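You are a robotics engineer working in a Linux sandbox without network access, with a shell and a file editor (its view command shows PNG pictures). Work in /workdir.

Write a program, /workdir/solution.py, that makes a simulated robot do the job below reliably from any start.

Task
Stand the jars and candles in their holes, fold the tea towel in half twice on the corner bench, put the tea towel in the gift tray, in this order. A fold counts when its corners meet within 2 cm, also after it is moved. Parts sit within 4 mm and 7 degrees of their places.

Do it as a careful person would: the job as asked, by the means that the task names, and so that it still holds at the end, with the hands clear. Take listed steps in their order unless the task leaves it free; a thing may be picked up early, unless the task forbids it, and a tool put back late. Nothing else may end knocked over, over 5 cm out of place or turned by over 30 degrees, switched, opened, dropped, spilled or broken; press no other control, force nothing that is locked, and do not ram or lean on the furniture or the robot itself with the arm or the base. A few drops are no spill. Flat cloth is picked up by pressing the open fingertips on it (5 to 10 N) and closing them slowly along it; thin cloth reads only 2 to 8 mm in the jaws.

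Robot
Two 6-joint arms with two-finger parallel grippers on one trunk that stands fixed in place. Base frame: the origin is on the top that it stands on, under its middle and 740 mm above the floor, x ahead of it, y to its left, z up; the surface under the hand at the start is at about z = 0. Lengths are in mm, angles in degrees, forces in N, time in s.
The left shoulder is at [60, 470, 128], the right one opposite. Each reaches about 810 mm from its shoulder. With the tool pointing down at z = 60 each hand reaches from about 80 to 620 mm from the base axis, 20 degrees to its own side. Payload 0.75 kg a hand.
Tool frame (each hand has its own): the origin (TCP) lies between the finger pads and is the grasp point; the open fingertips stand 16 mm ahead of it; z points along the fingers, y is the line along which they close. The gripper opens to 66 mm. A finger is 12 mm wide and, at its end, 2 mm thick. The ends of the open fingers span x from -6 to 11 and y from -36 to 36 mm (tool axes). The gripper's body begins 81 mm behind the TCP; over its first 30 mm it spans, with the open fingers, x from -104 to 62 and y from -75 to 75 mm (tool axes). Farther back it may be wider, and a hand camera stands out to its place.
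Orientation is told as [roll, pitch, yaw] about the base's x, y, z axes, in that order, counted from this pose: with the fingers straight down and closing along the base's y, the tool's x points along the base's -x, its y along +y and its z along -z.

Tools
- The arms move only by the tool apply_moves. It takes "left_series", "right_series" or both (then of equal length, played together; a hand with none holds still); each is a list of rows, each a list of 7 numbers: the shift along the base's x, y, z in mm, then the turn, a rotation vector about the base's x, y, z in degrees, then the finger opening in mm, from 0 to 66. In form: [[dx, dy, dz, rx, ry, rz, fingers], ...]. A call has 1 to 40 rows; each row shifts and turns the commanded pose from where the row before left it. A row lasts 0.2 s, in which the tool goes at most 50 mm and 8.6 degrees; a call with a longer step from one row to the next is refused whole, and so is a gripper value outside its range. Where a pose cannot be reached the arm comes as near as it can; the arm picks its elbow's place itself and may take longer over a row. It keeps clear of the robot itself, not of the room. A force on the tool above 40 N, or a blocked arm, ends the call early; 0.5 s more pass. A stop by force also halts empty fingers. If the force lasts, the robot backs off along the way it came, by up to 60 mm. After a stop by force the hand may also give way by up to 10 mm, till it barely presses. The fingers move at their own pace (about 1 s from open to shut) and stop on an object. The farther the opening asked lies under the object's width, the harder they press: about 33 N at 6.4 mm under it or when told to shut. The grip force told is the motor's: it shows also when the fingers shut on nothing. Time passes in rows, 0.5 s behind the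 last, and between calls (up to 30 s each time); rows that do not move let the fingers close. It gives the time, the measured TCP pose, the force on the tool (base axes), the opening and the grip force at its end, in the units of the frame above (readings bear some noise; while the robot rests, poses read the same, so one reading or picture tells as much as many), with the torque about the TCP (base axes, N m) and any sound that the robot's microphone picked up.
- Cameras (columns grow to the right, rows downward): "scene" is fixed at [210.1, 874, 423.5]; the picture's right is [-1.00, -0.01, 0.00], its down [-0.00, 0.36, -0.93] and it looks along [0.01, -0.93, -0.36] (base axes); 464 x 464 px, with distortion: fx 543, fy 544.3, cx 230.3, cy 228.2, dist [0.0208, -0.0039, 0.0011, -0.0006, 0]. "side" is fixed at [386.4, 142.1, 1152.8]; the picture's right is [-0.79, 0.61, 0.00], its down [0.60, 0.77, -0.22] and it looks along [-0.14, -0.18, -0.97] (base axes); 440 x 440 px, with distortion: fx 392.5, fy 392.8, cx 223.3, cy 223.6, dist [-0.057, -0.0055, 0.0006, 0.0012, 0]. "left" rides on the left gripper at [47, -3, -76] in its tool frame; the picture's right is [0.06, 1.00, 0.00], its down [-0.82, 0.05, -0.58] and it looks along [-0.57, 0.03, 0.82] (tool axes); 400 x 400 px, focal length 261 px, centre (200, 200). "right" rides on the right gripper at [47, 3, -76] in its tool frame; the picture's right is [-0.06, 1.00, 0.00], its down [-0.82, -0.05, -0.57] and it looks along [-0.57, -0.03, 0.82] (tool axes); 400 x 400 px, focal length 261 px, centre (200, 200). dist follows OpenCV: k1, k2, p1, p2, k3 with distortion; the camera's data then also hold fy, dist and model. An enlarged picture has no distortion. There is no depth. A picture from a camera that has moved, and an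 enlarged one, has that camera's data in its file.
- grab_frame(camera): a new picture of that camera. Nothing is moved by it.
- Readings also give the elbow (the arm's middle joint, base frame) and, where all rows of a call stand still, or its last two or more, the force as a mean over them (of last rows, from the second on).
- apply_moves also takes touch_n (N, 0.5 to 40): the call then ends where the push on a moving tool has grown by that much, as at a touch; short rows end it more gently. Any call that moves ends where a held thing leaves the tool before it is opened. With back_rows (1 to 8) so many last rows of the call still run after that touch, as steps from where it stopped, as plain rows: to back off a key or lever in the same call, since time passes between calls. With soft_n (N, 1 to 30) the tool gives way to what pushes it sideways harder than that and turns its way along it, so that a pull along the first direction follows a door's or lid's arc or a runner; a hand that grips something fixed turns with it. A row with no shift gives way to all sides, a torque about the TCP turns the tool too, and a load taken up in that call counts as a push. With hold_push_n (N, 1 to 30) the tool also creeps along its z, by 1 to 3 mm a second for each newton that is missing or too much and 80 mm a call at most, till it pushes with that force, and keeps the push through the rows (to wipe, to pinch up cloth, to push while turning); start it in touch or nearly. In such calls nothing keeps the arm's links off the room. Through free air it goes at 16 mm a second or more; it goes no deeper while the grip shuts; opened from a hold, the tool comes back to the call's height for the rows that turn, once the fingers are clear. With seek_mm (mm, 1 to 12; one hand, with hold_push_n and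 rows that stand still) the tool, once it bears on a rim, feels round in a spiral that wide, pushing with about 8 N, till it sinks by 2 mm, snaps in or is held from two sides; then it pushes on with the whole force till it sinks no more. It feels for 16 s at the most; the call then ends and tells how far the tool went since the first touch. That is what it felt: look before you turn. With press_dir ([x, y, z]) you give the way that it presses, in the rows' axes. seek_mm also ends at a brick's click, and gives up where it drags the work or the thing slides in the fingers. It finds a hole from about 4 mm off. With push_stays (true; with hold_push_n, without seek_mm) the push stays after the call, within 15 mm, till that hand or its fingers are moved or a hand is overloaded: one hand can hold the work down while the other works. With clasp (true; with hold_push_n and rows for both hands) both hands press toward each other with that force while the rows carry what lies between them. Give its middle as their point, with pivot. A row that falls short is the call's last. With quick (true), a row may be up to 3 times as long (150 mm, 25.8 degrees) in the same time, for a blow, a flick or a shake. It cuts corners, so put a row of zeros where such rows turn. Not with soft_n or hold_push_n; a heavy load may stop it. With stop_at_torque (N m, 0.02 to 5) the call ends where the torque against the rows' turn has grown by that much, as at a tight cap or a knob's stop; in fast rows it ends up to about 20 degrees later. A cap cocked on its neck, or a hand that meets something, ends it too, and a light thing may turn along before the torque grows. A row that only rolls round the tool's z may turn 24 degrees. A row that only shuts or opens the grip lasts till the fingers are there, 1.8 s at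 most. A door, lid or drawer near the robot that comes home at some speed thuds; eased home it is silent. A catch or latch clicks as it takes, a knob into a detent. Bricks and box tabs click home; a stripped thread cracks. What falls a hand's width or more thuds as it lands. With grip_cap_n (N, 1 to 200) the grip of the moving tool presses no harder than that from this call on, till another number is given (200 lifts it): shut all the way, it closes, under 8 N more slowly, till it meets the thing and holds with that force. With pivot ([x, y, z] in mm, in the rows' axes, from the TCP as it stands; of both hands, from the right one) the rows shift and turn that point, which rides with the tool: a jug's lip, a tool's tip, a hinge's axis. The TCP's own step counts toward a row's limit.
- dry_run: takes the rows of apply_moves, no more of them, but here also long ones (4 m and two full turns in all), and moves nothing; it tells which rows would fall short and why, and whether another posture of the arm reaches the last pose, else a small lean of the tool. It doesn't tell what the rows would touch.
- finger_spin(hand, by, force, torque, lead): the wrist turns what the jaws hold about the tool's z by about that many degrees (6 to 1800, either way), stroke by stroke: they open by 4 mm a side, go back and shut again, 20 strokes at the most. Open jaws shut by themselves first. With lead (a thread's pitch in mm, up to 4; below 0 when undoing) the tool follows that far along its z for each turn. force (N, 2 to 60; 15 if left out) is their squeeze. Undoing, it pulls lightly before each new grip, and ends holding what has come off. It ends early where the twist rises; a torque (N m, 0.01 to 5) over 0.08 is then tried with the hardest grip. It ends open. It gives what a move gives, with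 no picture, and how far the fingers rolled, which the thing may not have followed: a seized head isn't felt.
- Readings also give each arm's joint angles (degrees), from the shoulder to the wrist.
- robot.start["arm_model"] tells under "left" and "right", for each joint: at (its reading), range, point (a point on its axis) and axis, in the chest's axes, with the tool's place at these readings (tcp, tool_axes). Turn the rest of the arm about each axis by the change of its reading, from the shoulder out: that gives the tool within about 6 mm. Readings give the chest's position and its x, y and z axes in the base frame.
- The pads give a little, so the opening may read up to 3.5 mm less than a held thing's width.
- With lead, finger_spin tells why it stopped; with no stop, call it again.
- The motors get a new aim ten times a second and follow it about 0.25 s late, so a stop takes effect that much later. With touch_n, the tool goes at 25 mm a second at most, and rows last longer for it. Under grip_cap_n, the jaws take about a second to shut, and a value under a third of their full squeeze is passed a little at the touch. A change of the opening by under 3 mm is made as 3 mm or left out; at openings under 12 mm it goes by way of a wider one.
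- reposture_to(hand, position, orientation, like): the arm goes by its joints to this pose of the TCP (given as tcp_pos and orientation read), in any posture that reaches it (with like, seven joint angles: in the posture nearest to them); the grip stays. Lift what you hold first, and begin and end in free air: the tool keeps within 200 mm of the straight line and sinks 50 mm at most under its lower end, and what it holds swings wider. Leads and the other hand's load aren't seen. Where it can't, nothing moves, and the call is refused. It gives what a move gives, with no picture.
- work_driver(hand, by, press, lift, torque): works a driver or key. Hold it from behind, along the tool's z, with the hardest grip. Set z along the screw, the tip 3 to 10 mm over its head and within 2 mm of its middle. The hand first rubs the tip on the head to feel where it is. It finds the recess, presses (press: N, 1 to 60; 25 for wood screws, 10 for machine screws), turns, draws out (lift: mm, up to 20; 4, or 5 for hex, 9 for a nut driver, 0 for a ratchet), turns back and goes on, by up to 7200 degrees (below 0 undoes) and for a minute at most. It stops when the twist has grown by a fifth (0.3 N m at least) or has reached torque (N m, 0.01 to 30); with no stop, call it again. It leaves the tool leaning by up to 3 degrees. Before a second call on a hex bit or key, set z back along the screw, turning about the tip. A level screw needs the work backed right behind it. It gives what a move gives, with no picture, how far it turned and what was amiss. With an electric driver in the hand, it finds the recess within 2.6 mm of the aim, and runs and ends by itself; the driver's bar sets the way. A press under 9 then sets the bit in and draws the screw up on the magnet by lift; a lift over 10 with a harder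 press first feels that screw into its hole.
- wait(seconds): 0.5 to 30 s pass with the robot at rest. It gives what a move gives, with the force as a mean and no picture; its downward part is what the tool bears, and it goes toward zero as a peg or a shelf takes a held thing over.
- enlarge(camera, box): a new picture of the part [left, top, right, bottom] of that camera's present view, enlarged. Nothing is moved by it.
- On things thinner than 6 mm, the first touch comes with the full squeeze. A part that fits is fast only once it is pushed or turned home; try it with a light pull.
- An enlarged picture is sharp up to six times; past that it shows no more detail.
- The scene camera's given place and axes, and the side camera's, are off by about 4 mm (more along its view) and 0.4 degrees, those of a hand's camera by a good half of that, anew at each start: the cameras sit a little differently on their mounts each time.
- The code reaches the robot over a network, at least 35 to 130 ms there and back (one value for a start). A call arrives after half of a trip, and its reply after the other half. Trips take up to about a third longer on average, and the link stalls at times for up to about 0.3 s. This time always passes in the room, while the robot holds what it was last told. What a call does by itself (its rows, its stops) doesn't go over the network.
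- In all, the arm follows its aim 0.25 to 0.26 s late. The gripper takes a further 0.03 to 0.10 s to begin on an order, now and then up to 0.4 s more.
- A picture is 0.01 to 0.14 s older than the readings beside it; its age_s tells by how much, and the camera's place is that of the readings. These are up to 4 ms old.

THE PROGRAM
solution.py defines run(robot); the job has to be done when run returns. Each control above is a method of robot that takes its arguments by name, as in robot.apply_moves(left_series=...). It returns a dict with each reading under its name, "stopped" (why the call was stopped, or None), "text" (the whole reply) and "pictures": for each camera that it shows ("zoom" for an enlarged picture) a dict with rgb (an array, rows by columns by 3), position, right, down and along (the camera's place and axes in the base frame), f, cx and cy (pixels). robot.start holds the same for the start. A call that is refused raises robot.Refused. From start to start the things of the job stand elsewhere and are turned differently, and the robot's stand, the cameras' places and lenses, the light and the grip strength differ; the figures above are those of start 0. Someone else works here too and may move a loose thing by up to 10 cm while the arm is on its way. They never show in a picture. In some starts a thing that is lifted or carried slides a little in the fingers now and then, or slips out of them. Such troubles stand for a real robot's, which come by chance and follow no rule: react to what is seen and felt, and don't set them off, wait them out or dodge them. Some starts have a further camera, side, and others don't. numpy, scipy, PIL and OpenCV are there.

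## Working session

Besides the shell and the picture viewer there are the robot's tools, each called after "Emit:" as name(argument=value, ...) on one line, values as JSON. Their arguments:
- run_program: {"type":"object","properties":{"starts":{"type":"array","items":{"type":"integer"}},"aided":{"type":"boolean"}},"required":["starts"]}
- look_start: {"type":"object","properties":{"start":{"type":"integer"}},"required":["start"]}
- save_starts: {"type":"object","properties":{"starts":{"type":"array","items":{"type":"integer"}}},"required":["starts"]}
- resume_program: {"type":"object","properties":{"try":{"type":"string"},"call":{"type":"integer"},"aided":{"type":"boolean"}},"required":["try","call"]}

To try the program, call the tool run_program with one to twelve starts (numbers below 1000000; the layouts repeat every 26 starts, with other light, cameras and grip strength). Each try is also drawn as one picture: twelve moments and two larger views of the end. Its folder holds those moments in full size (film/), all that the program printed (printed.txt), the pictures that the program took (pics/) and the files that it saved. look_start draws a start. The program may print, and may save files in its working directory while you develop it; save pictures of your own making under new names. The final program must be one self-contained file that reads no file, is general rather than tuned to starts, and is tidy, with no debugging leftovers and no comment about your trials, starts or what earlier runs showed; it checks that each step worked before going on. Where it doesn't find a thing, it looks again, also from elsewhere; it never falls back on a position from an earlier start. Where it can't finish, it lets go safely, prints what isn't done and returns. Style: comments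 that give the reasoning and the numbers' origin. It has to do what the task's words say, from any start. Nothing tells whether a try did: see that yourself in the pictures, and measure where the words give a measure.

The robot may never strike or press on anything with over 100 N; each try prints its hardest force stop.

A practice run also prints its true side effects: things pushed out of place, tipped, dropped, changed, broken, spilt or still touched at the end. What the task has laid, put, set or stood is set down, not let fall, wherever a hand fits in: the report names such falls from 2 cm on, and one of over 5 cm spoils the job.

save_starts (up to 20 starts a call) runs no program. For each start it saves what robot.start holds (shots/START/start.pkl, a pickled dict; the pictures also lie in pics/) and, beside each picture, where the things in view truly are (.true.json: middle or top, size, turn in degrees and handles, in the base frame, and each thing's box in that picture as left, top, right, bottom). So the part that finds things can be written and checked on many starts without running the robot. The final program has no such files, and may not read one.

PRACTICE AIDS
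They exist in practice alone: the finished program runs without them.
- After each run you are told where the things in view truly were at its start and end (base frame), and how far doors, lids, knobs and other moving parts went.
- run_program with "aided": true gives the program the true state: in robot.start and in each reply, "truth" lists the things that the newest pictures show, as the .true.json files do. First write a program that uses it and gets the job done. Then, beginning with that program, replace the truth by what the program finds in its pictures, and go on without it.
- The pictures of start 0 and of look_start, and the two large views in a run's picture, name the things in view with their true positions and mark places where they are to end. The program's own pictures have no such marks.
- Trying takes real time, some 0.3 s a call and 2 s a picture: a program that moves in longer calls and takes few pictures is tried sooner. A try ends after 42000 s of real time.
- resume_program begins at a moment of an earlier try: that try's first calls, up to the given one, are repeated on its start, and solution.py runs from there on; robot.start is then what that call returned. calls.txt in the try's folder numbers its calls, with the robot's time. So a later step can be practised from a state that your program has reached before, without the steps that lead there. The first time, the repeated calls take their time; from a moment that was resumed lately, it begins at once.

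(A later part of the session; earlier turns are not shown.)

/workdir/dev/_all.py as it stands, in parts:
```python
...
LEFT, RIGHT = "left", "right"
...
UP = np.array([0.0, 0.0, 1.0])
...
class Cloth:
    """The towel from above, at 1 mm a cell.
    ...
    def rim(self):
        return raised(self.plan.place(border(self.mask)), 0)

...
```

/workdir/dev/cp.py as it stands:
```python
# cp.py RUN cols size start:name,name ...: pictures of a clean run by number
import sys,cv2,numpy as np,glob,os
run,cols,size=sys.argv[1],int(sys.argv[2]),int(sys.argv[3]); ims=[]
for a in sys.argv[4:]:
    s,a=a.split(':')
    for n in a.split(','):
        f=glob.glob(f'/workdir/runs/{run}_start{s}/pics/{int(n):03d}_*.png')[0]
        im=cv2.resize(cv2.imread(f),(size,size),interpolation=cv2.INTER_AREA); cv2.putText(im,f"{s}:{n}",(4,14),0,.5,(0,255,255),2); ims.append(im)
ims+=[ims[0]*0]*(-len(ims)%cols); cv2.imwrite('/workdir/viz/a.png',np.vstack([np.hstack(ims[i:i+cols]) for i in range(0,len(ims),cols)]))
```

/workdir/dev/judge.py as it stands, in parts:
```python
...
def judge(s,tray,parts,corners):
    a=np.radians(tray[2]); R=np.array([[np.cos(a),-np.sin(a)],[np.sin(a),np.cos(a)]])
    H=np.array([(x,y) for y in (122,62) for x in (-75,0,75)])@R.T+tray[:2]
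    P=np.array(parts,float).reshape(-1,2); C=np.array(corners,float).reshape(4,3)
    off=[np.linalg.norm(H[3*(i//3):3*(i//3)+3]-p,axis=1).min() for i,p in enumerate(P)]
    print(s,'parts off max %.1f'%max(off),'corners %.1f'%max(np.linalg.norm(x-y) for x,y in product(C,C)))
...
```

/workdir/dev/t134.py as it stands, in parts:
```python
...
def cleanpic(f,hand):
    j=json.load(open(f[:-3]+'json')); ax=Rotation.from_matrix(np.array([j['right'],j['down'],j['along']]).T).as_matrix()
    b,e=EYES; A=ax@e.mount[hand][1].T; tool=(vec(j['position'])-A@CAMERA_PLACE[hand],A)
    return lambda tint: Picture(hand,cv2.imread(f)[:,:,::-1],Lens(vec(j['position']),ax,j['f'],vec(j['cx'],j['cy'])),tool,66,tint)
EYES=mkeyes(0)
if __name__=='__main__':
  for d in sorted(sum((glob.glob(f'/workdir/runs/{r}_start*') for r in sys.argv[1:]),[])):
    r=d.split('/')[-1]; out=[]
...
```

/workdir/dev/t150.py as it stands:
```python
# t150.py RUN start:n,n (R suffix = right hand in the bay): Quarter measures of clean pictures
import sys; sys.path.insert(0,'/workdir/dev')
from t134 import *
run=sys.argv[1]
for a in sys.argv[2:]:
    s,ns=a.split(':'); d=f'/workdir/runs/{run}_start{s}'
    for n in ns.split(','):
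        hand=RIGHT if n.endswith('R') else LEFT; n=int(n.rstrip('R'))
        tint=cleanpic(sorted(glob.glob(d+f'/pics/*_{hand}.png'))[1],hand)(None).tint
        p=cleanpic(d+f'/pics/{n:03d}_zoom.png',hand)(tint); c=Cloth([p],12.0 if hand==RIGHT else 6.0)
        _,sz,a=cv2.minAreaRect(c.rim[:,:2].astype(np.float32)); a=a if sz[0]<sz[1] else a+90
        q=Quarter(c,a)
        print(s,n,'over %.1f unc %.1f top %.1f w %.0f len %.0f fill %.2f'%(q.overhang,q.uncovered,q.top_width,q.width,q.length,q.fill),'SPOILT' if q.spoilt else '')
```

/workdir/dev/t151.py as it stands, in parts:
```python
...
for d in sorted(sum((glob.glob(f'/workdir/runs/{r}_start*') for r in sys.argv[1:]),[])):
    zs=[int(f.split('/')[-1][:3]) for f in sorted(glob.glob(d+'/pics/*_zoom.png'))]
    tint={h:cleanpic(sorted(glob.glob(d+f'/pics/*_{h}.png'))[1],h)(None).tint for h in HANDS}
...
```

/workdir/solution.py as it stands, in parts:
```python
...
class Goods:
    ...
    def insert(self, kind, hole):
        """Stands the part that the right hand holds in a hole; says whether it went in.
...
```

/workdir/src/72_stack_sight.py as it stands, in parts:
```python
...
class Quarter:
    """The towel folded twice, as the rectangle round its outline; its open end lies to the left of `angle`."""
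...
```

Emit:
run_program(starts=[151,152,153,154,155,156,157,158,159,160])

```text
start 151: the program ran to its end; ended at 823 s after 478 calls; force stops 0; side effects: none; picture: runs/169_start151/film.png
truly, at the start (base frame, mm): gift tray middle [326.0, -363.0, 12.0], turned 108.0 degrees; jam jar middle [289.0, 301.0, 33.0], turned 97.0 degrees; jam jar middle [381.0, 309.0, 33.0], turned -88.0 degrees; jam jar middle [440.0, 326.0, 33.0], turned -110.0 degrees; beeswax candle middle [320.0, 254.0, 41.0], turned -118.0 degrees; beeswax candle middle [384.0, 241.0, 41.0], turned -88.0 degrees; beeswax candle middle [434.0, 222.0, 41.0], turned -12.0 degrees; tea towel middle [475.0, -61.0, 21.0], its own corners [[501.0, 56.0, 2.0], [413.0, -67.0, 1.0], [435.0, -168.0, 1.0], [551.0, -5.0, 1.0]], 24% lying open; corner bench top [350.0, -72.0, 0.0], turned -90.0 degrees; gift tray top [380.0, -346.0, 6.0], turned 108.0 degrees; plywood goods board middle [383.0, 277.0, 5.0], turned -88.0 degrees; green t-shirt middle [428.0, 460.0, 35.0], its own corners (two of the hem, then the upper outer ends) [[331.0, 439.0, 2.0], [421.0, 425.0, 1.0], [500.0, 389.0, 1.0], [394.0, 558.0, 1.0]], the middle of its top edge [526.0, 499.0, 8.0], 22% lying open
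truly, at the end (base frame, mm): gift tray middle [332.0, -361.0, 12.0], turned 107.0 degrees; jam jar middle [238.0, -469.0, 33.0], turned -19.0 degrees; jam jar middle [194.0, -325.0, 33.0], turned -134.0 degrees; jam jar middle [216.0, -397.0, 33.0], turned 85.0 degrees; beeswax candle middle [296.0, -451.0, 41.0], turned 146.0 degrees; beeswax candle middle [251.0, -307.0, 41.0], turned -159.0 degrees; beeswax candle middle [273.0, -379.0, 41.0], turned -120.0 degrees; tea towel middle [387.0, -335.0, 10.0], its own corners [[340.0, -438.0, 7.0], [342.0, -440.0, 8.0], [341.0, -437.0, 10.0], [346.0, -441.0, 11.0]], 26% lying open; corner bench top [350.0, -72.0, 0.0], turned -90.0 degrees; gift tray top [387.0, -344.0, 6.0], turned 107.0 degrees; plywood goods board middle [381.0, 277.0, 5.0], turned -88.0 degrees; green t-shirt middle [428.0, 460.0, 35.0], its own corners (two of the hem, then the upper outer ends) [[331.0, 439.0, 2.0], [421.0, 425.0, 1.0], [500.0, 389.0, 1.0], [394.0, 558.0, 1.0]], the middle of its top edge [526.0, 499.0, 8.0], 22% lying open

start 152: the program ran to its end; ended at 1107 s after 603 calls; force stops 0; side effects: none; picture: runs/169_start152/film.png
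truly, at the start (base frame, mm): gift tray middle [336.0, -287.0, 12.0], turned 164.0 degrees; jam jar middle [262.0, 286.0, 33.0], turned -81.0 degrees; jam jar middle [335.0, 298.0, 33.0], turned -81.0 degrees; jam jar middle [408.0, 310.0, 33.0], turned -81.0 degrees; beeswax candle middle [377.0, 229.0, 41.0], turned -38.0 degrees; beeswax candle middle [313.0, 234.0, 41.0], turned -169.0 degrees; beeswax candle middle [419.0, 243.0, 41.0], turned -81.0 degrees; tea towel middle [373.0, 5.0, 21.0], its own corners [[387.0, 120.0, 2.0], [318.0, -9.0, 1.0], [394.0, -110.0, 1.0], [404.0, 79.0, 1.0]], 24% lying open; corner bench top [300.0, -22.0, 0.0], turned -90.0 degrees; gift tray top [351.0, -232.0, 6.0], turned 164.0 degrees; plywood goods board middle [340.0, 267.0, 5.0], turned -81.0 degrees; green t-shirt middle [379.0, 510.0, 35.0], its own corners (two of the hem, then the upper outer ends) [[281.0, 488.0, 2.0], [371.0, 475.0, 1.0], [450.0, 439.0, 1.0], [344.0, 608.0, 1.0]], the middle of its top edge [476.0, 549.0, 8.0], 22% lying open
truly, at the end (base frame, mm): gift tray middle [340.0, -282.0, 12.0], turned 165.0 degrees; jam jar middle [380.0, -420.0, 33.0], turned 164.0 degrees; jam jar middle [235.0, -380.0, 33.0], turned 164.0 degrees; jam jar middle [307.0, -400.0, 33.0], turned 153.0 degrees; beeswax candle middle [323.0, -342.0, 41.0], turned -144.0 degrees; beeswax candle middle [396.0, -362.0, 41.0], turned 123.0 degrees; beeswax candle middle [251.0, -322.0, 41.0], turned -155.0 degrees; tea towel middle [356.0, -209.0, 10.0], its own corners [[406.0, -307.0, 7.0], [405.0, -309.0, 9.0], [409.0, -311.0, 14.0], [419.0, -305.0, 14.0]], 27% lying open; corner bench top [300.0, -22.0, 0.0], turned -90.0 degrees; gift tray top [355.0, -227.0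, 6.0], turned 165.0 degrees; plywood goods board middle [340.0, 267.0, 5.0], turned -81.0 degrees; green t-shirt middle [379.0, 510.0, 35.0], its own corners (two of the hem, then the upper outer ends) [[281.0, 488.0, 2.0], [371.0, 475.0, 1.0], [450.0, 439.0, 1.0], [344.0, 608.0, 1.0]], the middle of its top edge [476.0, 549.0, 8.0], 22% lying open

start 153: the program ran to its end; ended at 874 s after 507 calls; force stops 0; side effects: none; picture: runs/169_start153/film.png
truly, at the start (base frame, mm): gift tray middle [331.0, -347.0, 12.0], turned 115.0 degrees; jam jar middle [310.0, 311.0, 33.0], turned -95.0 degrees; jam jar middle [383.0, 305.0, 33.0], turned -95.0 degrees; jam jar middle [457.0, 299.0, 33.0], turned -95.0 degrees; beeswax candle middle [414.0, 224.0, 41.0], turned 171.0 degrees; beeswax candle middle [323.0, 251.0, 41.0], turned 5.0 degrees; beeswax candle middle [509.0, 352.0, 35.0], turned -148.0 degrees; tea towel middle [448.0, -4.0, 21.0], its own corners [[470.0, 111.0, 2.0], [389.0, -17.0, 2.0], [438.0, -114.0, 1.0], [508.0, 51.0, 1.0]], 21% lying open; corner bench top [350.0, -72.0, 0.0], turned -90.0 degrees; gift tray top [383.0, -323.0, 6.0], turned 115.0 degrees; plywood goods board middle [380.0, 273.0, 5.0], turned -95.0 degrees; green t-shirt middle [429.0, 460.0, 35.0], its own corners (two of the hem, then the upper outer ends) [[331.0, 438.0, 2.0], [421.0, 425.0, 1.0], [500.0, 389.0, 1.0], [394.0, 558.0, 1.0]], the middle of its top edge [526.0, 499.0, 8.0], 22% lying open
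truly, at the end (base frame, mm): gift tray middle [329.0, -363.0, 12.0], turned 114.0 degrees; jam jar middle [217.0, -412.0, 33.0], turned 129.0 degrees; jam jar middle [187.0, -342.0, 33.0], turned -151.0 degrees; jam jar middle [247.0, -481.0, 33.0], turned 129.0 degrees; beeswax candle middle [302.0, -456.0, 41.0], turned 43.0 degrees; beeswax candle middle [272.0, -388.0, 41.0], turned -89.0 degrees; beeswax candle middle [242.0, -319.0, 41.0], turned 97.0 degrees; tea towel middle [371.0, -337.0, 10.0], its own corners [[335.0, -442.0, 7.0], [337.0, -446.0, 9.0], [336.0, -443.0, 13.0], [342.0, -447.0, 13.0]], 27% lying open; corner bench top [350.0, -72.0, 0.0], turned -90.0 degrees; gift tray top [381.0, -340.0, 6.0], turned 114.0 degrees; plywood goods board middle [380.0, 273.0, 5.0], turned -95.0 degrees; green t-shirt middle [429.0, 460.0, 35.0], its own corners (two of the hem, then the upper outer ends) [[331.0, 438.0, 2.0], [421.0, 425.0, 1.0], [500.0, 389.0, 1.0], [394.0, 558.0, 1.0]], the middle of its top edge [526.0, 499.0, 8.0], 22% lying open

start 154: the program ran to its end; ended at 944 s after 524 calls; force stops 0; side effects: none; picture: runs/169_start154/film.png
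truly, at the start (base frame, mm): gift tray middle [326.0, -204.0, 12.0], turned -122.0 degrees; jam jar middle [256.0, 344.0, 33.0], turned -90.0 degrees; jam jar middle [366.0, 283.0, 33.0], turned 84.0 degrees; jam jar middle [318.0, 339.0, 33.0], turned 87.0 degrees; beeswax candle middle [253.0, 258.0, 41.0], turned -178.0 degrees; beeswax candle middle [465.0, 238.0, 35.0], turned -145.0 degrees; beeswax candle middle [296.0, 281.0, 41.0], turned -100.0 degrees; tea towel middle [357.0, 26.0, 22.0], its own corners [[370.0, 144.0, 2.0], [300.0, 11.0, 1.0], [355.0, -52.0, 1.0], [417.0, 96.0, 1.0]], 22% lying open; corner bench top [300.0, -22.0, 0.0], turned -90.0 degrees; gift tray top [277.0, -174.0, 6.0], turned -122.0 degrees; plywood goods board middle [330.0, 312.0, 5.0], turned -90.0 degrees; green t-shirt middle [378.0, 510.0, 35.0], its own corners (two of the hem, then the upper outer ends) [[281.0, 489.0, 2.0], [371.0, 475.0, 1.0], [450.0, 439.0, 1.0], [344.0, 608.0, 1.0]], the middle of its top edge [476.0, 549.0, 8.0], 22% lying open
truly, at the end (base frame, mm): gift tray middle [314.0, -190.0, 12.0], turned -124.0 degrees; jam jar middle [415.0, -259.0, 33.0], turned 159.0 degrees; jam jar middle [457.0, -197.0, 33.0], turned -47.0 degrees; jam jar middle [372.0, -321.0, 33.0], turned 18.0 degrees; beeswax candle middle [365.0, -225.0, 41.0], turned 22.0 degrees; beeswax candle middle [407.0, -163.0, 41.0], turned 107.0 degrees; beeswax candle middle [323.0, -287.0, 41.0], turned 139.0 degrees; tea towel middle [271.0, -155.0, 10.0], its own corners [[163.0, -188.0, 7.0], [162.0, -192.0, 9.0], [162.0, -187.0, 9.0], [165.0, -202.0, 9.0]], 27% lying open; corner bench top [300.0, -22.0, 0.0], turned -90.0 degrees; gift tray top [266.0, -158.0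, 6.0], turned -124.0 degrees; plywood goods board middle [330.0, 312.0, 5.0], turned -90.0 degrees; green t-shirt middle [378.0, 510.0, 35.0], its own corners (two of the hem, then the upper outer ends) [[281.0, 489.0, 2.0], [371.0, 475.0, 1.0], [450.0, 439.0, 1.0], [344.0, 608.0, 1.0]], the middle of its top edge [476.0, 549.0, 8.0], 22% lying open

start 155: the program ran to its end; ended at 927 s after 544 calls; force stops 0; side effects: none; picture: runs/169_start155/film.png
truly, at the start (base frame, mm): gift tray middle [347.0, -204.0, 12.0], turned -15.0 degrees; jam jar middle [317.0, 364.0, 33.0], turned -83.0 degrees; jam jar middle [390.0, 373.0, 33.0], turned -83.0 degrees; jam jar middle [464.0, 381.0, 33.0], turned -83.0 degrees; beeswax candle middle [438.0, 331.0, 41.0], turned -74.0 degrees; beeswax candle middle [398.0, 305.0, 41.0], turned -83.0 degrees; beeswax candle middle [482.0, 330.0, 41.0], turned -29.0 degrees; tea towel middle [472.0, 8.0, 22.0], its own corners [[505.0, 116.0, 2.0], [416.0, 3.0, 2.0], [432.0, -110.0, 24.0], [556.0, 55.0, 2.0]], 22% lying open; corner bench top [350.0, 28.0, 0.0], turned -90.0 degrees; gift tray top [332.0, -259.0, 6.0], turned -15.0 degrees; plywood goods board middle [394.0, 341.0, 5.0], turned -83.0 degrees; green t-shirt middle [428.0, 560.0, 35.0], its own corners (two of the hem, then the upper outer ends) [[331.0, 539.0, 2.0], [421.0, 525.0, 1.0], [500.0, 489.0, 1.0], [394.0, 658.0, 1.0]], the middle of its top edge [526.0, 599.0, 8.0], 22% lying open
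truly, at the end (base frame, mm): gift tray middle [345.0, -205.0, 12.0], turned -17.0 degrees; jam jar middle [310.0, -67.0, 33.0], turned 178.0 degrees; jam jar middle [381.0, -89.0, 33.0], turned -170.0 degrees; jam jar middle [453.0, -111.0, 33.0], turned 165.0 degrees; beeswax candle middle [363.0, -146.0, 41.0], turned -156.0 degrees; beeswax candle middle [292.0, -124.0, 41.0], turned 158.0 degrees; beeswax candle middle [435.0, -168.0, 41.0], turned -117.0 degrees; tea towel middle [322.0, -256.0, 9.0], its own corners [[377.0, -356.0, 7.0], [379.0, -355.0, 8.0], [375.0, -359.0, 15.0], [384.0, -350.0, 12.0]], 27% lying open; corner bench top [350.0, 28.0, 0.0], turned -90.0 degrees; gift tray top [328.0, -260.0, 6.0], turned -17.0 degrees; plywood goods board middle [394.0, 341.0, 5.0], turned -83.0 degrees; green t-shirt middle [428.0, 560.0, 35.0], its own corners (two of the hem, then the upper outer ends) [[331.0, 539.0, 2.0], [421.0, 525.0, 1.0], [500.0, 489.0, 1.0], [394.0, 658.0, 1.0]], the middle of its top edge [526.0, 599.0, 8.0], 22% lying open

start 156: the program ran to its end; ended at 796 s after 464 calls; force stops 0; side effects: none; picture: runs/169_start156/film.png
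truly, at the start (base frame, mm): gift tray middle [329.0, -428.0, 12.0], turned -6.0 degrees; jam jar middle [237.0, 359.0, 33.0], turned 2.0 degrees; jam jar middle [353.0, 343.0, 33.0], turned -19.0 degrees; jam jar middle [413.0, 343.0, 33.0], turned -90.0 degrees; beeswax candle middle [256.0, 276.0, 41.0], turned -90.0 degrees; beeswax candle middle [314.0, 279.0, 41.0], turned 149.0 degrees; beeswax candle middle [393.0, 272.0, 41.0], turned -135.0 degrees; tea towel middle [373.0, 5.0, 21.0], its own corners [[387.0, 120.0, 2.0], [318.0, -9.0, 1.0], [394.0, -110.0, 1.0], [404.0, 79.0, 1.0]], 24% lying open; corner bench top [300.0, -22.0, 0.0], turned -90.0 degrees; gift tray top [323.0, -484.0, 6.0], turned -6.0 degrees; plywood goods board middle [330.0, 312.0, 5.0], turned -90.0 degrees
truly, at the end (base frame, mm): gift tray middle [340.0, -431.0, 12.0], turned -6.0 degrees; jam jar middle [427.0, -318.0, 33.0], turned -71.0 degrees; jam jar middle [278.0, -302.0, 33.0], turned -98.0 degrees; jam jar middle [352.0, -310.0, 33.0], turned -179.0 degrees; beeswax candle middle [272.0, -361.0, 41.0], turned -159.0 degrees; beeswax candle middle [346.0, -369.0, 41.0], turned 64.0 degrees; beeswax candle middle [421.0, -377.0, 41.0], turned 115.0 degrees; tea towel middle [315.0, -483.0, 11.0], its own corners [[390.0, -565.0, 7.0], [394.0, -566.0, 10.0], [385.0, -569.0, 13.0], [395.0, -565.0, 13.0]], 25% lying open; corner bench top [300.0, -22.0, 0.0], turned -90.0 degrees; gift tray top [334.0, -488.0, 6.0], turned -6.0 degrees; plywood goods board middle [329.0, 312.0, 5.0], turned -90.0 degrees; green t-shirt middle [379.0, 510.0, 35.0], its own corners (two of the hem, then the upper outer ends) [[281.0, 488.0, 2.0], [371.0, 475.0, 1.0], [450.0, 439.0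, 1.0], [344.0, 608.0, 1.0]], the middle of its top edge [476.0, 549.0, 8.0], 22% lying open

start 157: the program ran to its end; ended at 971 s after 547 calls; force stops 0; side effects: none; picture: runs/169_start157/film.png
truly, at the start (base frame, mm): gift tray middle [327.0, -310.0, 12.0], turned 66.0 degrees; jam jar middle [305.0, 277.0, 33.0], turned 35.0 degrees; jam jar middle [393.0, 274.0, 33.0], turned -91.0 degrees; jam jar middle [467.0, 273.0, 33.0], turned -91.0 degrees; beeswax candle middle [318.0, 208.0, 41.0], turned -91.0 degrees; beeswax candle middle [392.0, 206.0, 41.0], turned -91.0 degrees; beeswax candle middle [433.0, 204.0, 41.0], turned 0.0 degrees; tea towel middle [436.0, -23.0, 23.0], its own corners [[453.0, 92.0, 2.0], [379.0, -39.0, 2.0], [410.0, -141.0, 1.0], [511.0, 25.0, 1.0]], 23% lying open; corner bench top [350.0, -72.0, 0.0], turned -90.0 degrees; gift tray top [379.0, -333.0, 6.0], turned 66.0 degrees; plywood goods board middle [392.0, 242.0, 5.0], turned -91.0 degrees; green t-shirt middle [428.0, 460.0, 35.0], its own corners (two of the hem, then the upper outer ends) [[331.0, 439.0, 2.0], [421.0, 425.0, 1.0], [500.0, 389.0, 1.0], [394.0, 558.0, 1.0]], the middle of its top edge [526.0, 499.0, 8.0], 22% lying open
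truly, at the end (base frame, mm): gift tray middle [330.0, -313.0, 12.0], turned 66.0 degrees; jam jar middle [189.0, -332.0, 33.0], turned -60.0 degrees; jam jar middle [219.0, -263.0, 33.0], turned -172.0 degrees; jam jar middle [250.0, -195.0, 33.0], turned 146.0 degrees; beeswax candle middle [274.0, -288.0, 41.0], turned 164.0 degrees; beeswax candle middle [243.0, -356.0, 41.0], turned 133.0 degrees; beeswax candle middle [305.0, -219.0, 41.0], turned -78.0 degrees; tea towel middle [391.0, -331.0, 11.0], its own corners [[284.0, -366.0, 7.0], [282.0, -370.0, 9.0], [289.0, -374.0, 11.0], [295.0, -371.0, 12.0]], 26% lying open; corner bench top [350.0, -72.0, 0.0], turned -90.0 degrees; gift tray top [382.0, -336.0, 6.0], turned 66.0 degrees; green t-shirt middle [428.0, 460.0, 35.0], its own corners (two of the hem, then the upper outer ends) [[331.0, 439.0, 2.0], [421.0, 425.0, 1.0], [500.0, 389.0, 1.0], [394.0, 558.0, 1.0]], the middle of its top edge [526.0, 499.0, 8.0], 22% lying open; plywood goods board middle [393.0, 242.0, 5.0], turned -91.0 degrees

start 158: the program ran to its end; ended at 1785 s after 897 calls; force stops 0; side effects: none; picture: runs/169_start158/film.png
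truly, at the start (base frame, mm): gift tray middle [317.0, -305.0, 12.0], turned -74.0 degrees; jam jar middle [256.0, 394.0, 33.0], turned -90.0 degrees; jam jar middle [330.0, 394.0, 33.0], turned -90.0 degrees; jam jar middle [404.0, 394.0, 33.0], turned -90.0 degrees; beeswax candle middle [256.0, 326.0, 41.0], turned -90.0 degrees; beeswax candle middle [352.0, 326.0, 41.0], turned -94.0 degrees; beeswax candle middle [404.0, 326.0, 41.0], turned -90.0 degrees; tea towel middle [339.0, 25.0, 21.0], its own corners [[338.0, 143.0, 2.0], [279.0, 7.0, 2.0], [370.0, -80.0, 1.0], [404.0, 107.0, 1.0]], 23% lying open; corner bench top [300.0, 28.0, 0.0], turned -90.0 degrees; gift tray top [262.0, -320.0, 6.0], turned -74.0 degrees; plywood goods board middle [330.0, 362.0, 5.0], turned -90.0 degrees; green t-shirt middle [378.0, 560.0, 35.0], its own corners (two of the hem, then the upper outer ends) [[281.0, 539.0, 2.0], [371.0, 525.0, 1.0], [450.0, 489.0, 1.0], [344.0, 658.0, 1.0]], the middle of its top edge [476.0, 599.0, 8.0], 22% lying open
truly, at the end (base frame, mm): gift tray middle [316.0, -297.0, 12.0], turned -76.0 degrees; jam jar middle [453.0, -340.0, 33.0], turned 115.0 degrees; jam jar middle [417.0, -194.0, 33.0], turned 147.0 degrees; jam jar middle [435.0, -267.0, 33.0], turned 105.0 degrees; beeswax candle middle [359.0, -209.0, 41.0], turned 175.0 degrees; beeswax candle middle [377.0, -281.0, 41.0], turned 159.0 degrees; beeswax candle middle [395.0, -354.0, 41.0], turned 168.0 degrees; tea towel middle [263.0, -314.0, 10.0], its own corners [[195.0, -401.0, 7.0], [197.0, -404.0, 7.0], [197.0, -407.0, 19.0], [204.0, -407.0, 21.0]], 26% lying open; corner bench top [300.0, 28.0, 0.0], turned -90.0 degrees; gift tray top [261.0, -310.0, 6.0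], turned -76.0 degrees; plywood goods board middle [330.0, 362.0, 5.0], turned -90.0 degrees; green t-shirt middle [378.0, 560.0, 35.0], its own corners (two of the hem, then the upper outer ends) [[281.0, 539.0, 2.0], [371.0, 525.0, 1.0], [450.0, 489.0, 1.0], [344.0, 658.0, 1.0]], the middle of its top edge [476.0, 599.0, 8.0], 22% lying open

start 159: the program ran to its end; ended at 988 s after 584 calls; force stops 0; side effects: none; picture: runs/169_start159/film.png
truly, at the start (base frame, mm): gift tray middle [389.0, -252.0, 12.0], turned -177.0 degrees; jam jar middle [246.0, 367.0, 33.0], turned -112.0 degrees; jam jar middle [315.0, 356.0, 33.0], turned -85.0 degrees; jam jar middle [380.0, 349.0, 33.0], turned 136.0 degrees; beeswax candle middle [409.0, 283.0, 41.0], turned -6.0 degrees; beeswax candle middle [296.0, 307.0, 41.0], turned 82.0 degrees; beeswax candle middle [365.0, 292.0, 41.0], turned 23.0 degrees; tea towel middle [388.0, -16.0, 22.0], its own corners [[412.0, 101.0, 2.0], [337.0, -28.0, 1.0], [403.0, -121.0, 7.0], [478.0, 27.0, 1.0]], 24% lying open; corner bench top [300.0, -22.0, 0.0], turned -90.0 degrees; gift tray top [386.0, -195.0, 6.0], turned -177.0 degrees; plywood goods board middle [318.0, 325.0, 5.0], turned -85.0 degrees; green t-shirt middle [378.0, 510.0, 35.0], its own corners (two of the hem, then the upper outer ends) [[281.0, 489.0, 2.0], [371.0, 475.0, 1.0], [450.0, 439.0, 1.0], [344.0, 608.0, 1.0]], the middle of its top edge [476.0, 549.0, 8.0], 22% lying open
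truly, at the end (base frame, mm): gift tray middle [379.0, -251.0, 12.0], turned -178.0 degrees; jam jar middle [458.0, -371.0, 33.0], turned 130.0 degrees; jam jar middle [307.0, -375.0, 33.0], turned -177.0 degrees; jam jar middle [382.0, -373.0, 33.0], turned -47.0 degrees; beeswax candle middle [456.0, -311.0, 41.0], turned -69.0 degrees; beeswax candle middle [306.0, -315.0, 41.0], turned -9.0 degrees; beeswax candle middle [381.0, -313.0, 41.0], turned -41.0 degrees; tea towel middle [380.0, -198.0, 11.0], its own corners [[298.0, -122.0, 7.0], [297.0, -116.0, 9.0], [305.0, -115.0, 13.0], [298.0, -126.0, 12.0]], 26% lying open; corner bench top [300.0, -22.0, 0.0], turned -90.0 degrees; gift tray top [377.0, -194.0, 6.0], turned -178.0 degrees; plywood goods board middle [318.0, 325.0, 5.0], turned -85.0 degrees; green t-shirt middle [378.0, 510.0, 35.0], its own corners (two of the hem, then the upper outer ends) [[281.0, 489.0, 2.0], [371.0, 475.0, 1.0], [450.0, 439.0, 1.0], [344.0, 608.0, 1.0]], the middle of its top edge [476.0, 549.0, 8.0], 22% lying open

start 160: the program ran to its end; ended at 1637 s after 848 calls; force stops 0; side effects: none; picture: runs/169_start160/film.png
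truly, at the start (base frame, mm): gift tray middle [346.0, -276.0, 12.0], turned -30.0 degrees; jam jar middle [306.0, 314.0, 33.0], turned -88.0 degrees; jam jar middle [380.0, 317.0, 33.0], turned -88.0 degrees; jam jar middle [470.0, 308.0, 33.0], turned 18.0 degrees; beeswax candle middle [325.0, 258.0, 41.0], turned -3.0 degrees; beeswax candle middle [382.0, 249.0, 41.0], turned -88.0 degrees; beeswax candle middle [386.0, 195.0, 35.0], turned 107.0 degrees; tea towel middle [403.0, -7.0, 23.0], its own corners [[418.0, 100.0, 2.0], [356.0, -30.0, 1.0], [433.0, -119.0, 1.0], [487.0, 58.0, 1.0]], 24% lying open; corner bench top [350.0, -72.0, 0.0], turned -90.0 degrees; gift tray top [317.0, -325.0, 6.0], turned -30.0 degrees; plywood goods board middle [381.0, 285.0, 5.0], turned -88.0 degrees; green t-shirt middle [429.0, 460.0, 35.0], its own corners (two of the hem, then the upper outer ends) [[331.0, 438.0, 2.0], [421.0, 425.0, 1.0], [500.0, 389.0, 1.0], [394.0, 558.0, 1.0]], the middle of its top edge [526.0, 499.0, 8.0], 22% lying open
truly, at the end (base frame, mm): gift tray middle [355.0, -270.0, 12.0], turned -33.0 degrees; jam jar middle [420.0, -168.0, 33.0], turned 152.0 degrees; jam jar middle [484.0, -208.0, 33.0], turned 161.0 degrees; jam jar middle [358.0, -127.0, 33.0], turned -80.0 degrees; beeswax candle middle [325.0, -177.0, 41.0], turned -92.0 degrees; beeswax candle middle [388.0, -218.0, 41.0], turned -174.0 degrees; beeswax candle middle [452.0, -259.0, 41.0], turned 14.0 degrees; tea towel middle [321.0, -327.0, 11.0], its own corners [[299.0, -212.0, 10.0], [297.0, -219.0, 17.0], [298.0, -218.0, 7.0], [299.0, -215.0, 9.0]], 26% lying open; corner bench top [350.0, -72.0, 0.0], turned -90.0 degrees; gift tray top [324.0, -318.0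, 6.0], turned -33.0 degrees; plywood goods board middle [381.0, 285.0, 5.0], turned -88.0 degrees; green t-shirt middle [429.0, 460.0, 35.0], its own corners (two of the hem, then the upper outer ends) [[331.0, 438.0, 2.0], [421.0, 425.0, 1.0], [500.0, 389.0, 1.0], [394.0, 558.0, 1.0]], the middle of its top edge [526.0, 499.0, 8.0], 22% lying open
```

```bash
cd /workdir && cat > dev/j169.py <<'E'
import sys; sys.path.insert(0,'/workdir/dev')
from judge import judge
judge(151,(332,-361,107),(238,-469,194,-325,216,-397,296,-451,251,-307,273,-379),(340,-438,7,342,-440,8,341,-437,10,346,-441,11))
judge(152,(340,-282,165),(380,-420,235,-380,307,-400,323,-342,396,-362,251,-322),(406,-307,7,405,-309,9,409,-311,14,419,-305,14))
judge(153,(329,-363,114),(217,-412,187,-342,247,-481,302,-456,272,-388,242,-319),(335,-442,7,337,-446,9,336,-443,13,342,-447,13))
judge(154,(314,-190,-124),(415,-259,457,-197,372,-321,365,-225,407,-163,323,-287),(163,-188,7,162,-192,9,162,-187,9,165,-202,9))
judge(155,(345,-205,-17),(310,-67,381,-89,453,-111,363,-146,292,-124,435,-168),(377,-356,7,379,-355,8,375,-359,15,384,-350,12))
judge(156,(340,-431,-6),(427,-318,278,-302,352,-310,272,-361,346,-369,421,-377),(390,-565,7,394,-566,10,385,-569,13,395,-565,13))
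judge(157,(330,-313,66),(189,-332,219,-263,250,-195,274,-288,243,-356,305,-219),(284,-366,7,282,-370,9,289,-374,11,295,-371,12))
judge(158,(316,-297,-76),(453,-340,417,-194,435,-267,359,-209,377,-281,395,-354),(195,-401,7,197,-404,7,197,-407,19,204,-407,21))
judge(159,(379,-251,-178),(458,-371,307,-375,382,-373,456,-311,306,-315,381,-313),(298,-122,7,297,-116,9,305,-115,13,298,-126,12))
judge(160,(355,-270,-33),(420,-168,484,-208,358,-127,325,-177,388,-218,452,-259),(299,-212,10,297,-219,17,298,-218,7,299,-215,9))
E
python3 dev/j169.py; for s in 151 152 153 154 155 156 157 158 159 160; do echo "$s: [$(cat runs/169_start$s/printed.txt)] $(cmp runs/169_start$s/solution.py solution.py && echo same)"; done; for s in 152 158 160; do echo -n "$s: "; ls runs/169_start$s/pics/*_zoom.png | xargs -n1 basename | tr '\n' ' ' | sed 's/_zoom.png//g'; echo; done
```

```text
151 parts off max 1.4 corners 7.8
152 parts off max 1.4 corners 15.4
153 parts off max 2.1 corners 10.5
154 parts off max 1.3 corners 15.3
155 parts off max 1.2 corners 13.1
156 parts off max 0.8 corners 10.8
157 parts off max 1.2 corners 13.4
158 parts off max 1.3 corners 17.7
159 parts off max 1.4 corners 13.1
160 parts off max 1.5 corners 10.1
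151: [] same
152: [] same
153: [] same
154: [] same
155: [] same
156: [] same
157: [] same
158: [] same
159: [] same
160: [] same
152: 009 014 019 021 024 026 029 048 049 338 339 350 351 366 367 379 380 396 401 402 418 419 434 435 450 451 462 463 478 479 491 492 505 506 518 519 535 544 577 586 616 649 660 
158: 014 018 021 023 026 028 055 056 346 347 358 359 375 376 391 392 403 404 427 428 439 440 455 456 468 469 481 482 494 495 511 520 553 562 596 606 616 617 633 634 649 650 665 666 680 681 692 693 707 708 723 724 744 745 760 761 775 776 791 792 806 807 822 823 834 835 850 859 891 900 932 943 961 
160: 009 014 019 021 024 026 029 056 057 336 338 349 350 365 366 381 382 393 394 409 410 422 423 439 448 481 491 500 533 544 554 555 571 572 588 589 603 604 619 620 631 632 647 648 662 663 673 674 685 686 724 725 739 740 756 764 778 810 821 831 841 850 882 893 911 
```

View /workdir/runs/169_start158/film.png

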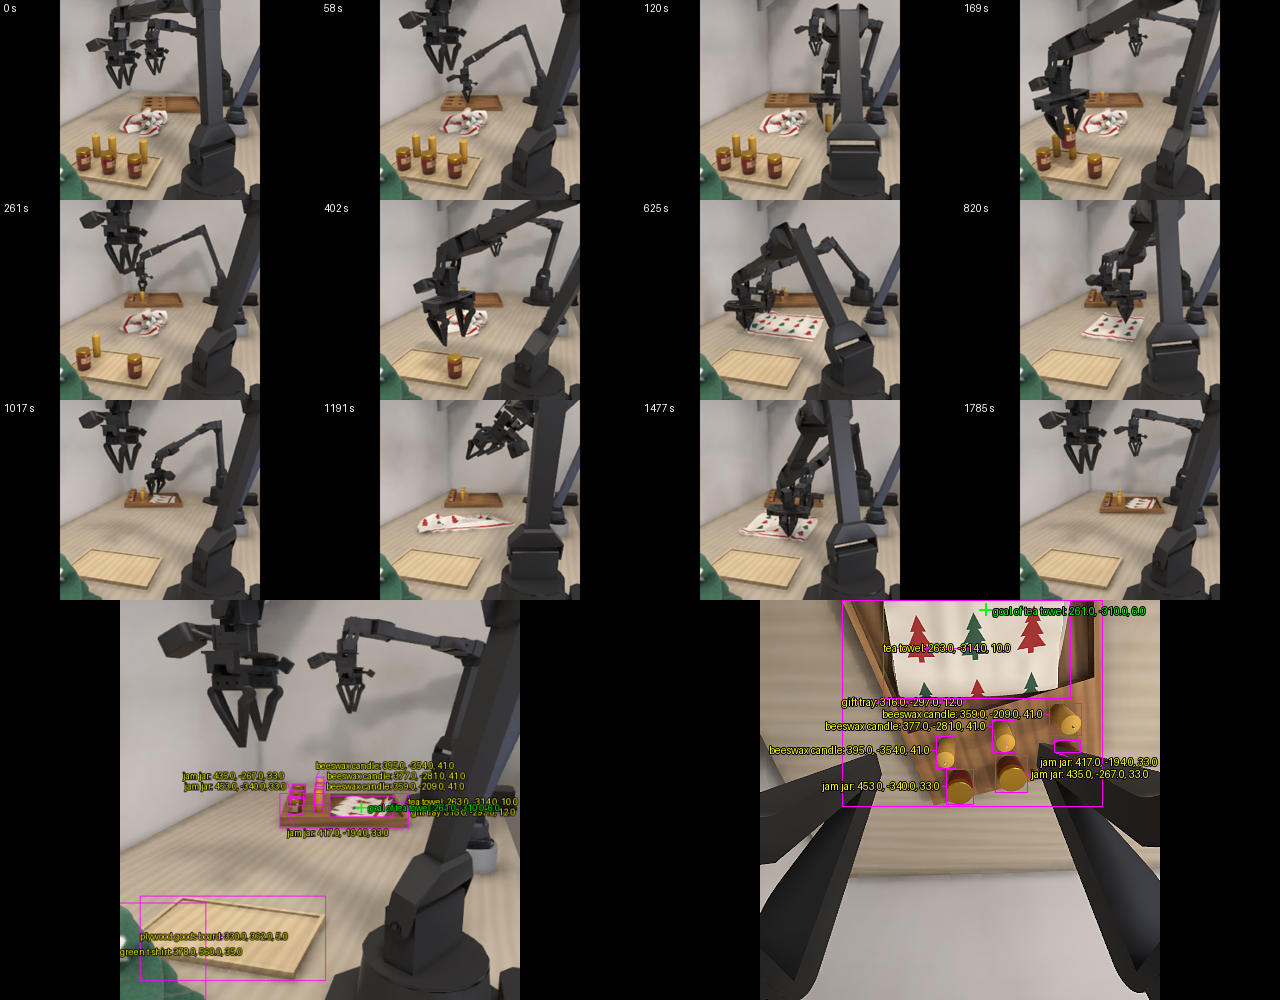

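```bash
cd /workdir; python3 dev/t150.py 169 158:553,562,596R,606R,891,900,932R,943R,961R 160:481,491,500,533R,544R,810,821,831,841,850,882R,893R,911R 152:577,586,616,649R; args=""; for s in 151 152 153 154 155 156 157 158 159 160; do args="$args $s:$(ls runs/169_start$s/pics/*_zoom.png | tail -1 | xargs basename | cut -c1-3)"; done; python3 dev/cp.py 169 4 360 $args 158:562,596,606 160:500,533,544
```

```text
158 553 over 2.5 unc 3.4 top 140.1 w 145 len 207 fill 0.95 
158 562 over 4.5 unc 3.9 top 140.6 w 145 len 212 fill 0.94 
158 596 over 5.0 unc 9.9 top 129.6 w 140 len 203 fill 0.94 
158 606 over 10.0 unc 1.4 top 136.6 w 140 len 204 fill 0.92 SPOILT
158 891 over 0.5 unc 2.4 top 141.6 w 148 len 207 fill 0.93 SPOILT
158 900 over 5.0 unc 3.9 top 141.6 w 145 len 210 fill 0.95 SPOILT
158 932 over 3.0 unc 8.4 top 127.1 w 139 len 205 fill 0.93 
158 943 over 3.5 unc -0.1 top 132.6 w 139 len 200 fill 0.94 
158 961 over 5.0 unc -0.1 top 131.6 w 140 len 203 fill 0.93 
160 481 over 4.5 unc 13.9 top 130.1 w 145 len 210 fill 0.95 
160 491 over 3.5 unc 7.9 top 130.1 w 147 len 211 fill 0.93 
160 500 over 4.5 unc 9.9 top 132.6 w 150 len 209 fill 0.95 
160 533 over 2.0 unc 8.9 top 123.6 w 143 len 206 fill 0.92 SPOILT
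160 544 over 1.0 unc 6.9 top 122.1 w 143 len 204 fill 0.91 SPOILT
160 810 over 0.0 unc 10.4 top 124.1 w 140 len 203 fill 0.94 SPOILT
160 821 over 0.5 unc 10.4 top 124.1 w 140 len 202 fill 0.94 SPOILT
160 831 over -0.5 unc 9.4 top 122.6 w 141 len 203 fill 0.92 SPOILT
160 841 over 0.5 unc 2.4 top 127.6 w 139 len 202 fill 0.93 
160 850 over -2.0 unc 3.4 top 129.1 w 139 len 207 fill 0.93 
160 882 over 0.5 unc 7.9 top 133.1 w 144 len 199 fill 0.91 
160 893 over 3.5 unc 4.9 top 136.6 w 144 len 199 fill 0.90 
160 911 over 4.0 unc 5.4 top 136.6 w 143 len 199 fill 0.90 
152 577 over 1.0 unc 3.9 top 134.1 w 143 len 205 fill 0.94 
152 586 over 3.0 unc 4.9 top 139.1 w 148 len 213 fill 0.93 
152 616 over 5.0 unc 5.9 top 139.6 w 152 len 212 fill 0.90 
152 649 over 4.0 unc 6.9 top 131.1 w 144 len 210 fill 0.91 
```

View /workdir/viz/a.png

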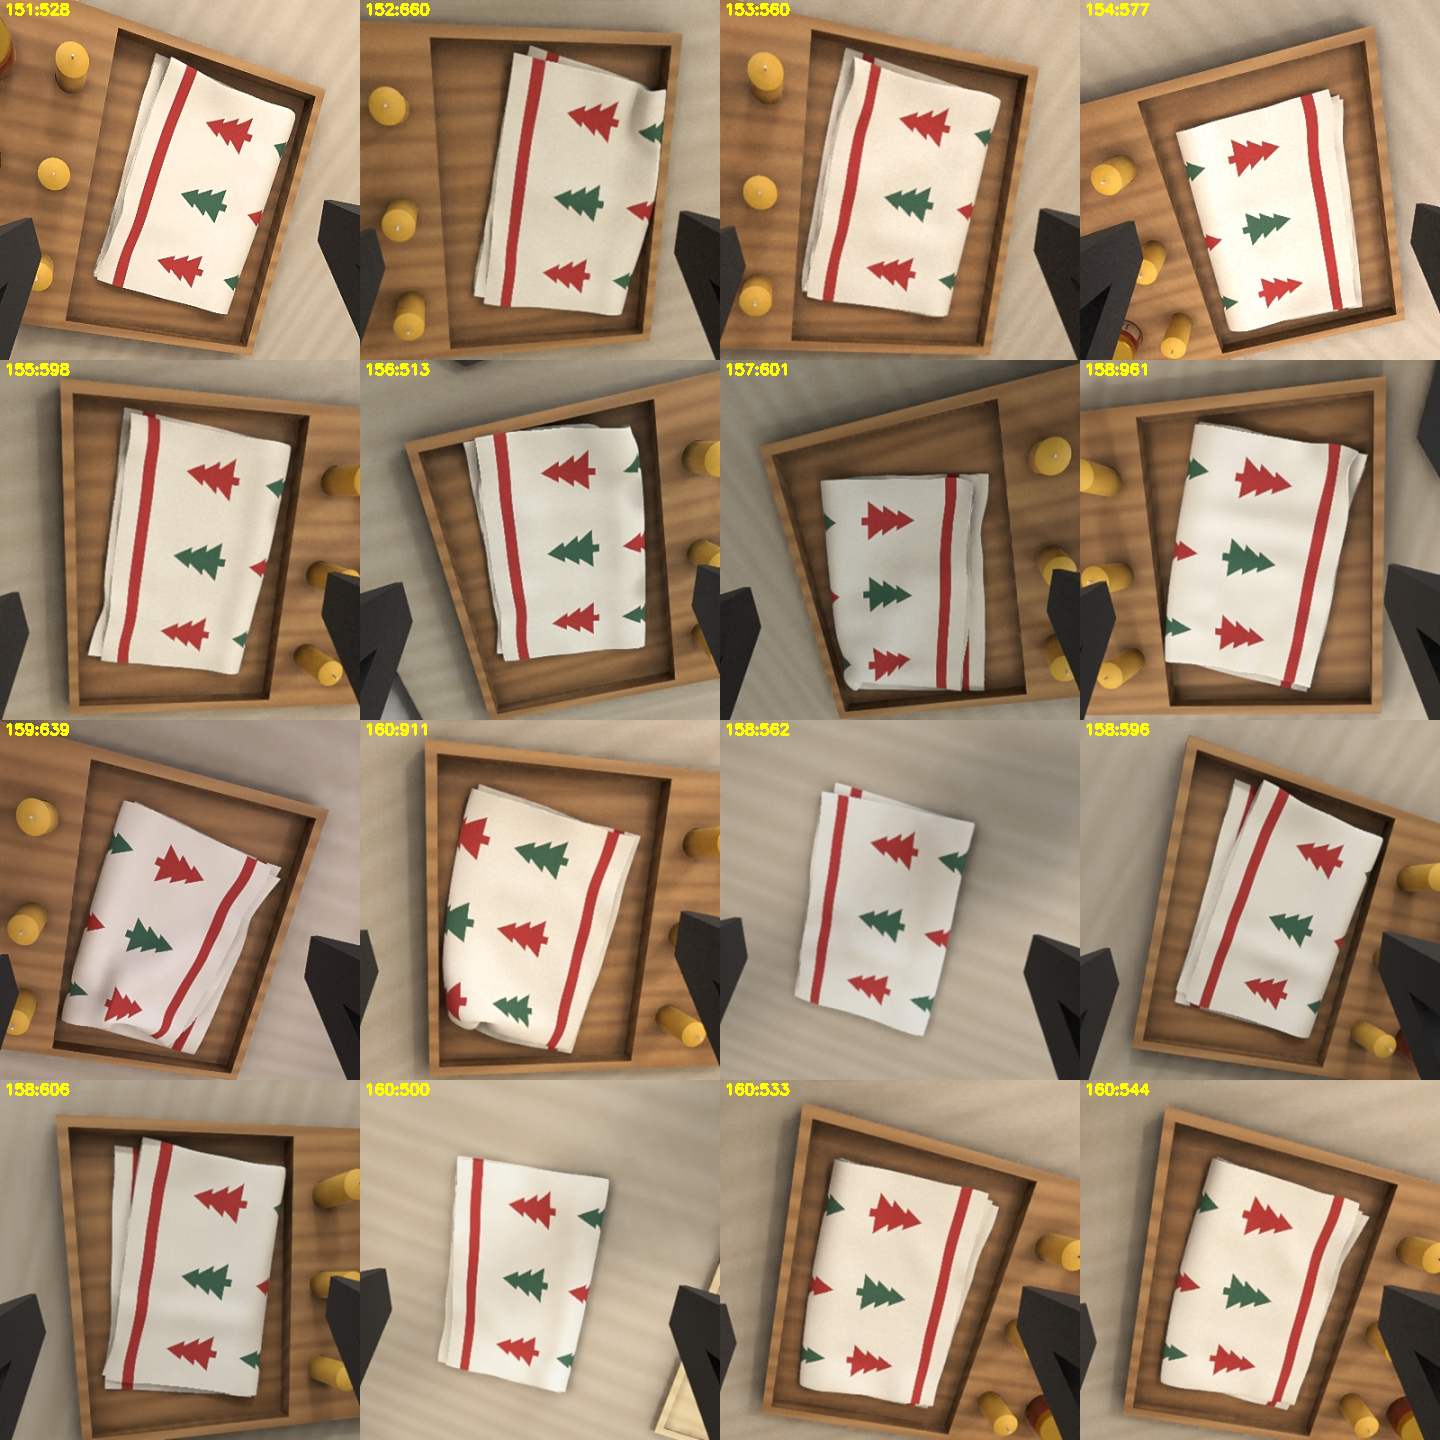

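```bash
cd /workdir && cat > dev/t152.py <<'E'
# plan views (2 px/mm) of the crease-end corner of the last picture of clean runs, crease end down, stripe side right
import sys; sys.path.insert(0,'/workdir/dev')
from t134 import *
def load(d,n,hand):
    tint=cleanpic(sorted(glob.glob(d+f'/pics/*_{hand}.png'))[1],hand)(None).tint
    f=sorted(glob.glob(d+'/pics/*_zoom.png'))[-1] if n is None else d+f'/pics/{n:03d}_zoom.png'
    p=cleanpic(f,hand)(tint); h=12.0 if hand==RIGHT else 6.0; c=Cloth([p],h)
    _,sz,a=cv2.minAreaRect(c.rim[:,:2].astype(np.float32)); a=a if sz[0]<sz[1] else a+90
    return cv2.imread(f),p,c,Quarter(c,a),h
def planview(im,p,q,h,xs,ys,k=2):
    al=np.cross(UP,q.out); X,Y=np.meshgrid(np.arange(*xs,1/k),np.arange(ys[1],ys[0],-1/k))
    P=q.middle+X[...,None]*q.out+Y[...,None]*al+h*UP
    L=p.lens; c=(P-L.place)@L.axes; uv=(c[...,:2]/c[...,2:]*L.focal+L.centre).astype(np.float32)
    return cv2.remap(im,uv[...,0],uv[...,1],cv2.INTER_CUBIC)
if __name__=='__main__':
    ims=[]
    for d in sorted(sum((glob.glob(f'/workdir/runs/{r}_start*') for r in sys.argv[1:]),[])):
        im,p,c,q,h=load(d,None,RIGHT); v=planview(im,p,q,h,(5,85),(-120,-40),3)
        v=np.clip((v.astype(float)/np.percentile(v,95))**2.2*235,0,255).astype(np.uint8)
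        cv2.putText(v,d[-3:],(4,14),0,.5,(255,0,0),2); cv2.line(v,(5,232),(65,232),(0,255,0),2); ims.append(v)
    ims+=[ims[0]*0]*(-len(ims)%6); cv2.imwrite('/workdir/viz/a.png',np.vstack([np.hstack(ims[i:i+6]) for i in range(0,len(ims),6)]))
E
python3 dev/t152.py 167 168 169
```

```text
(no output)
```

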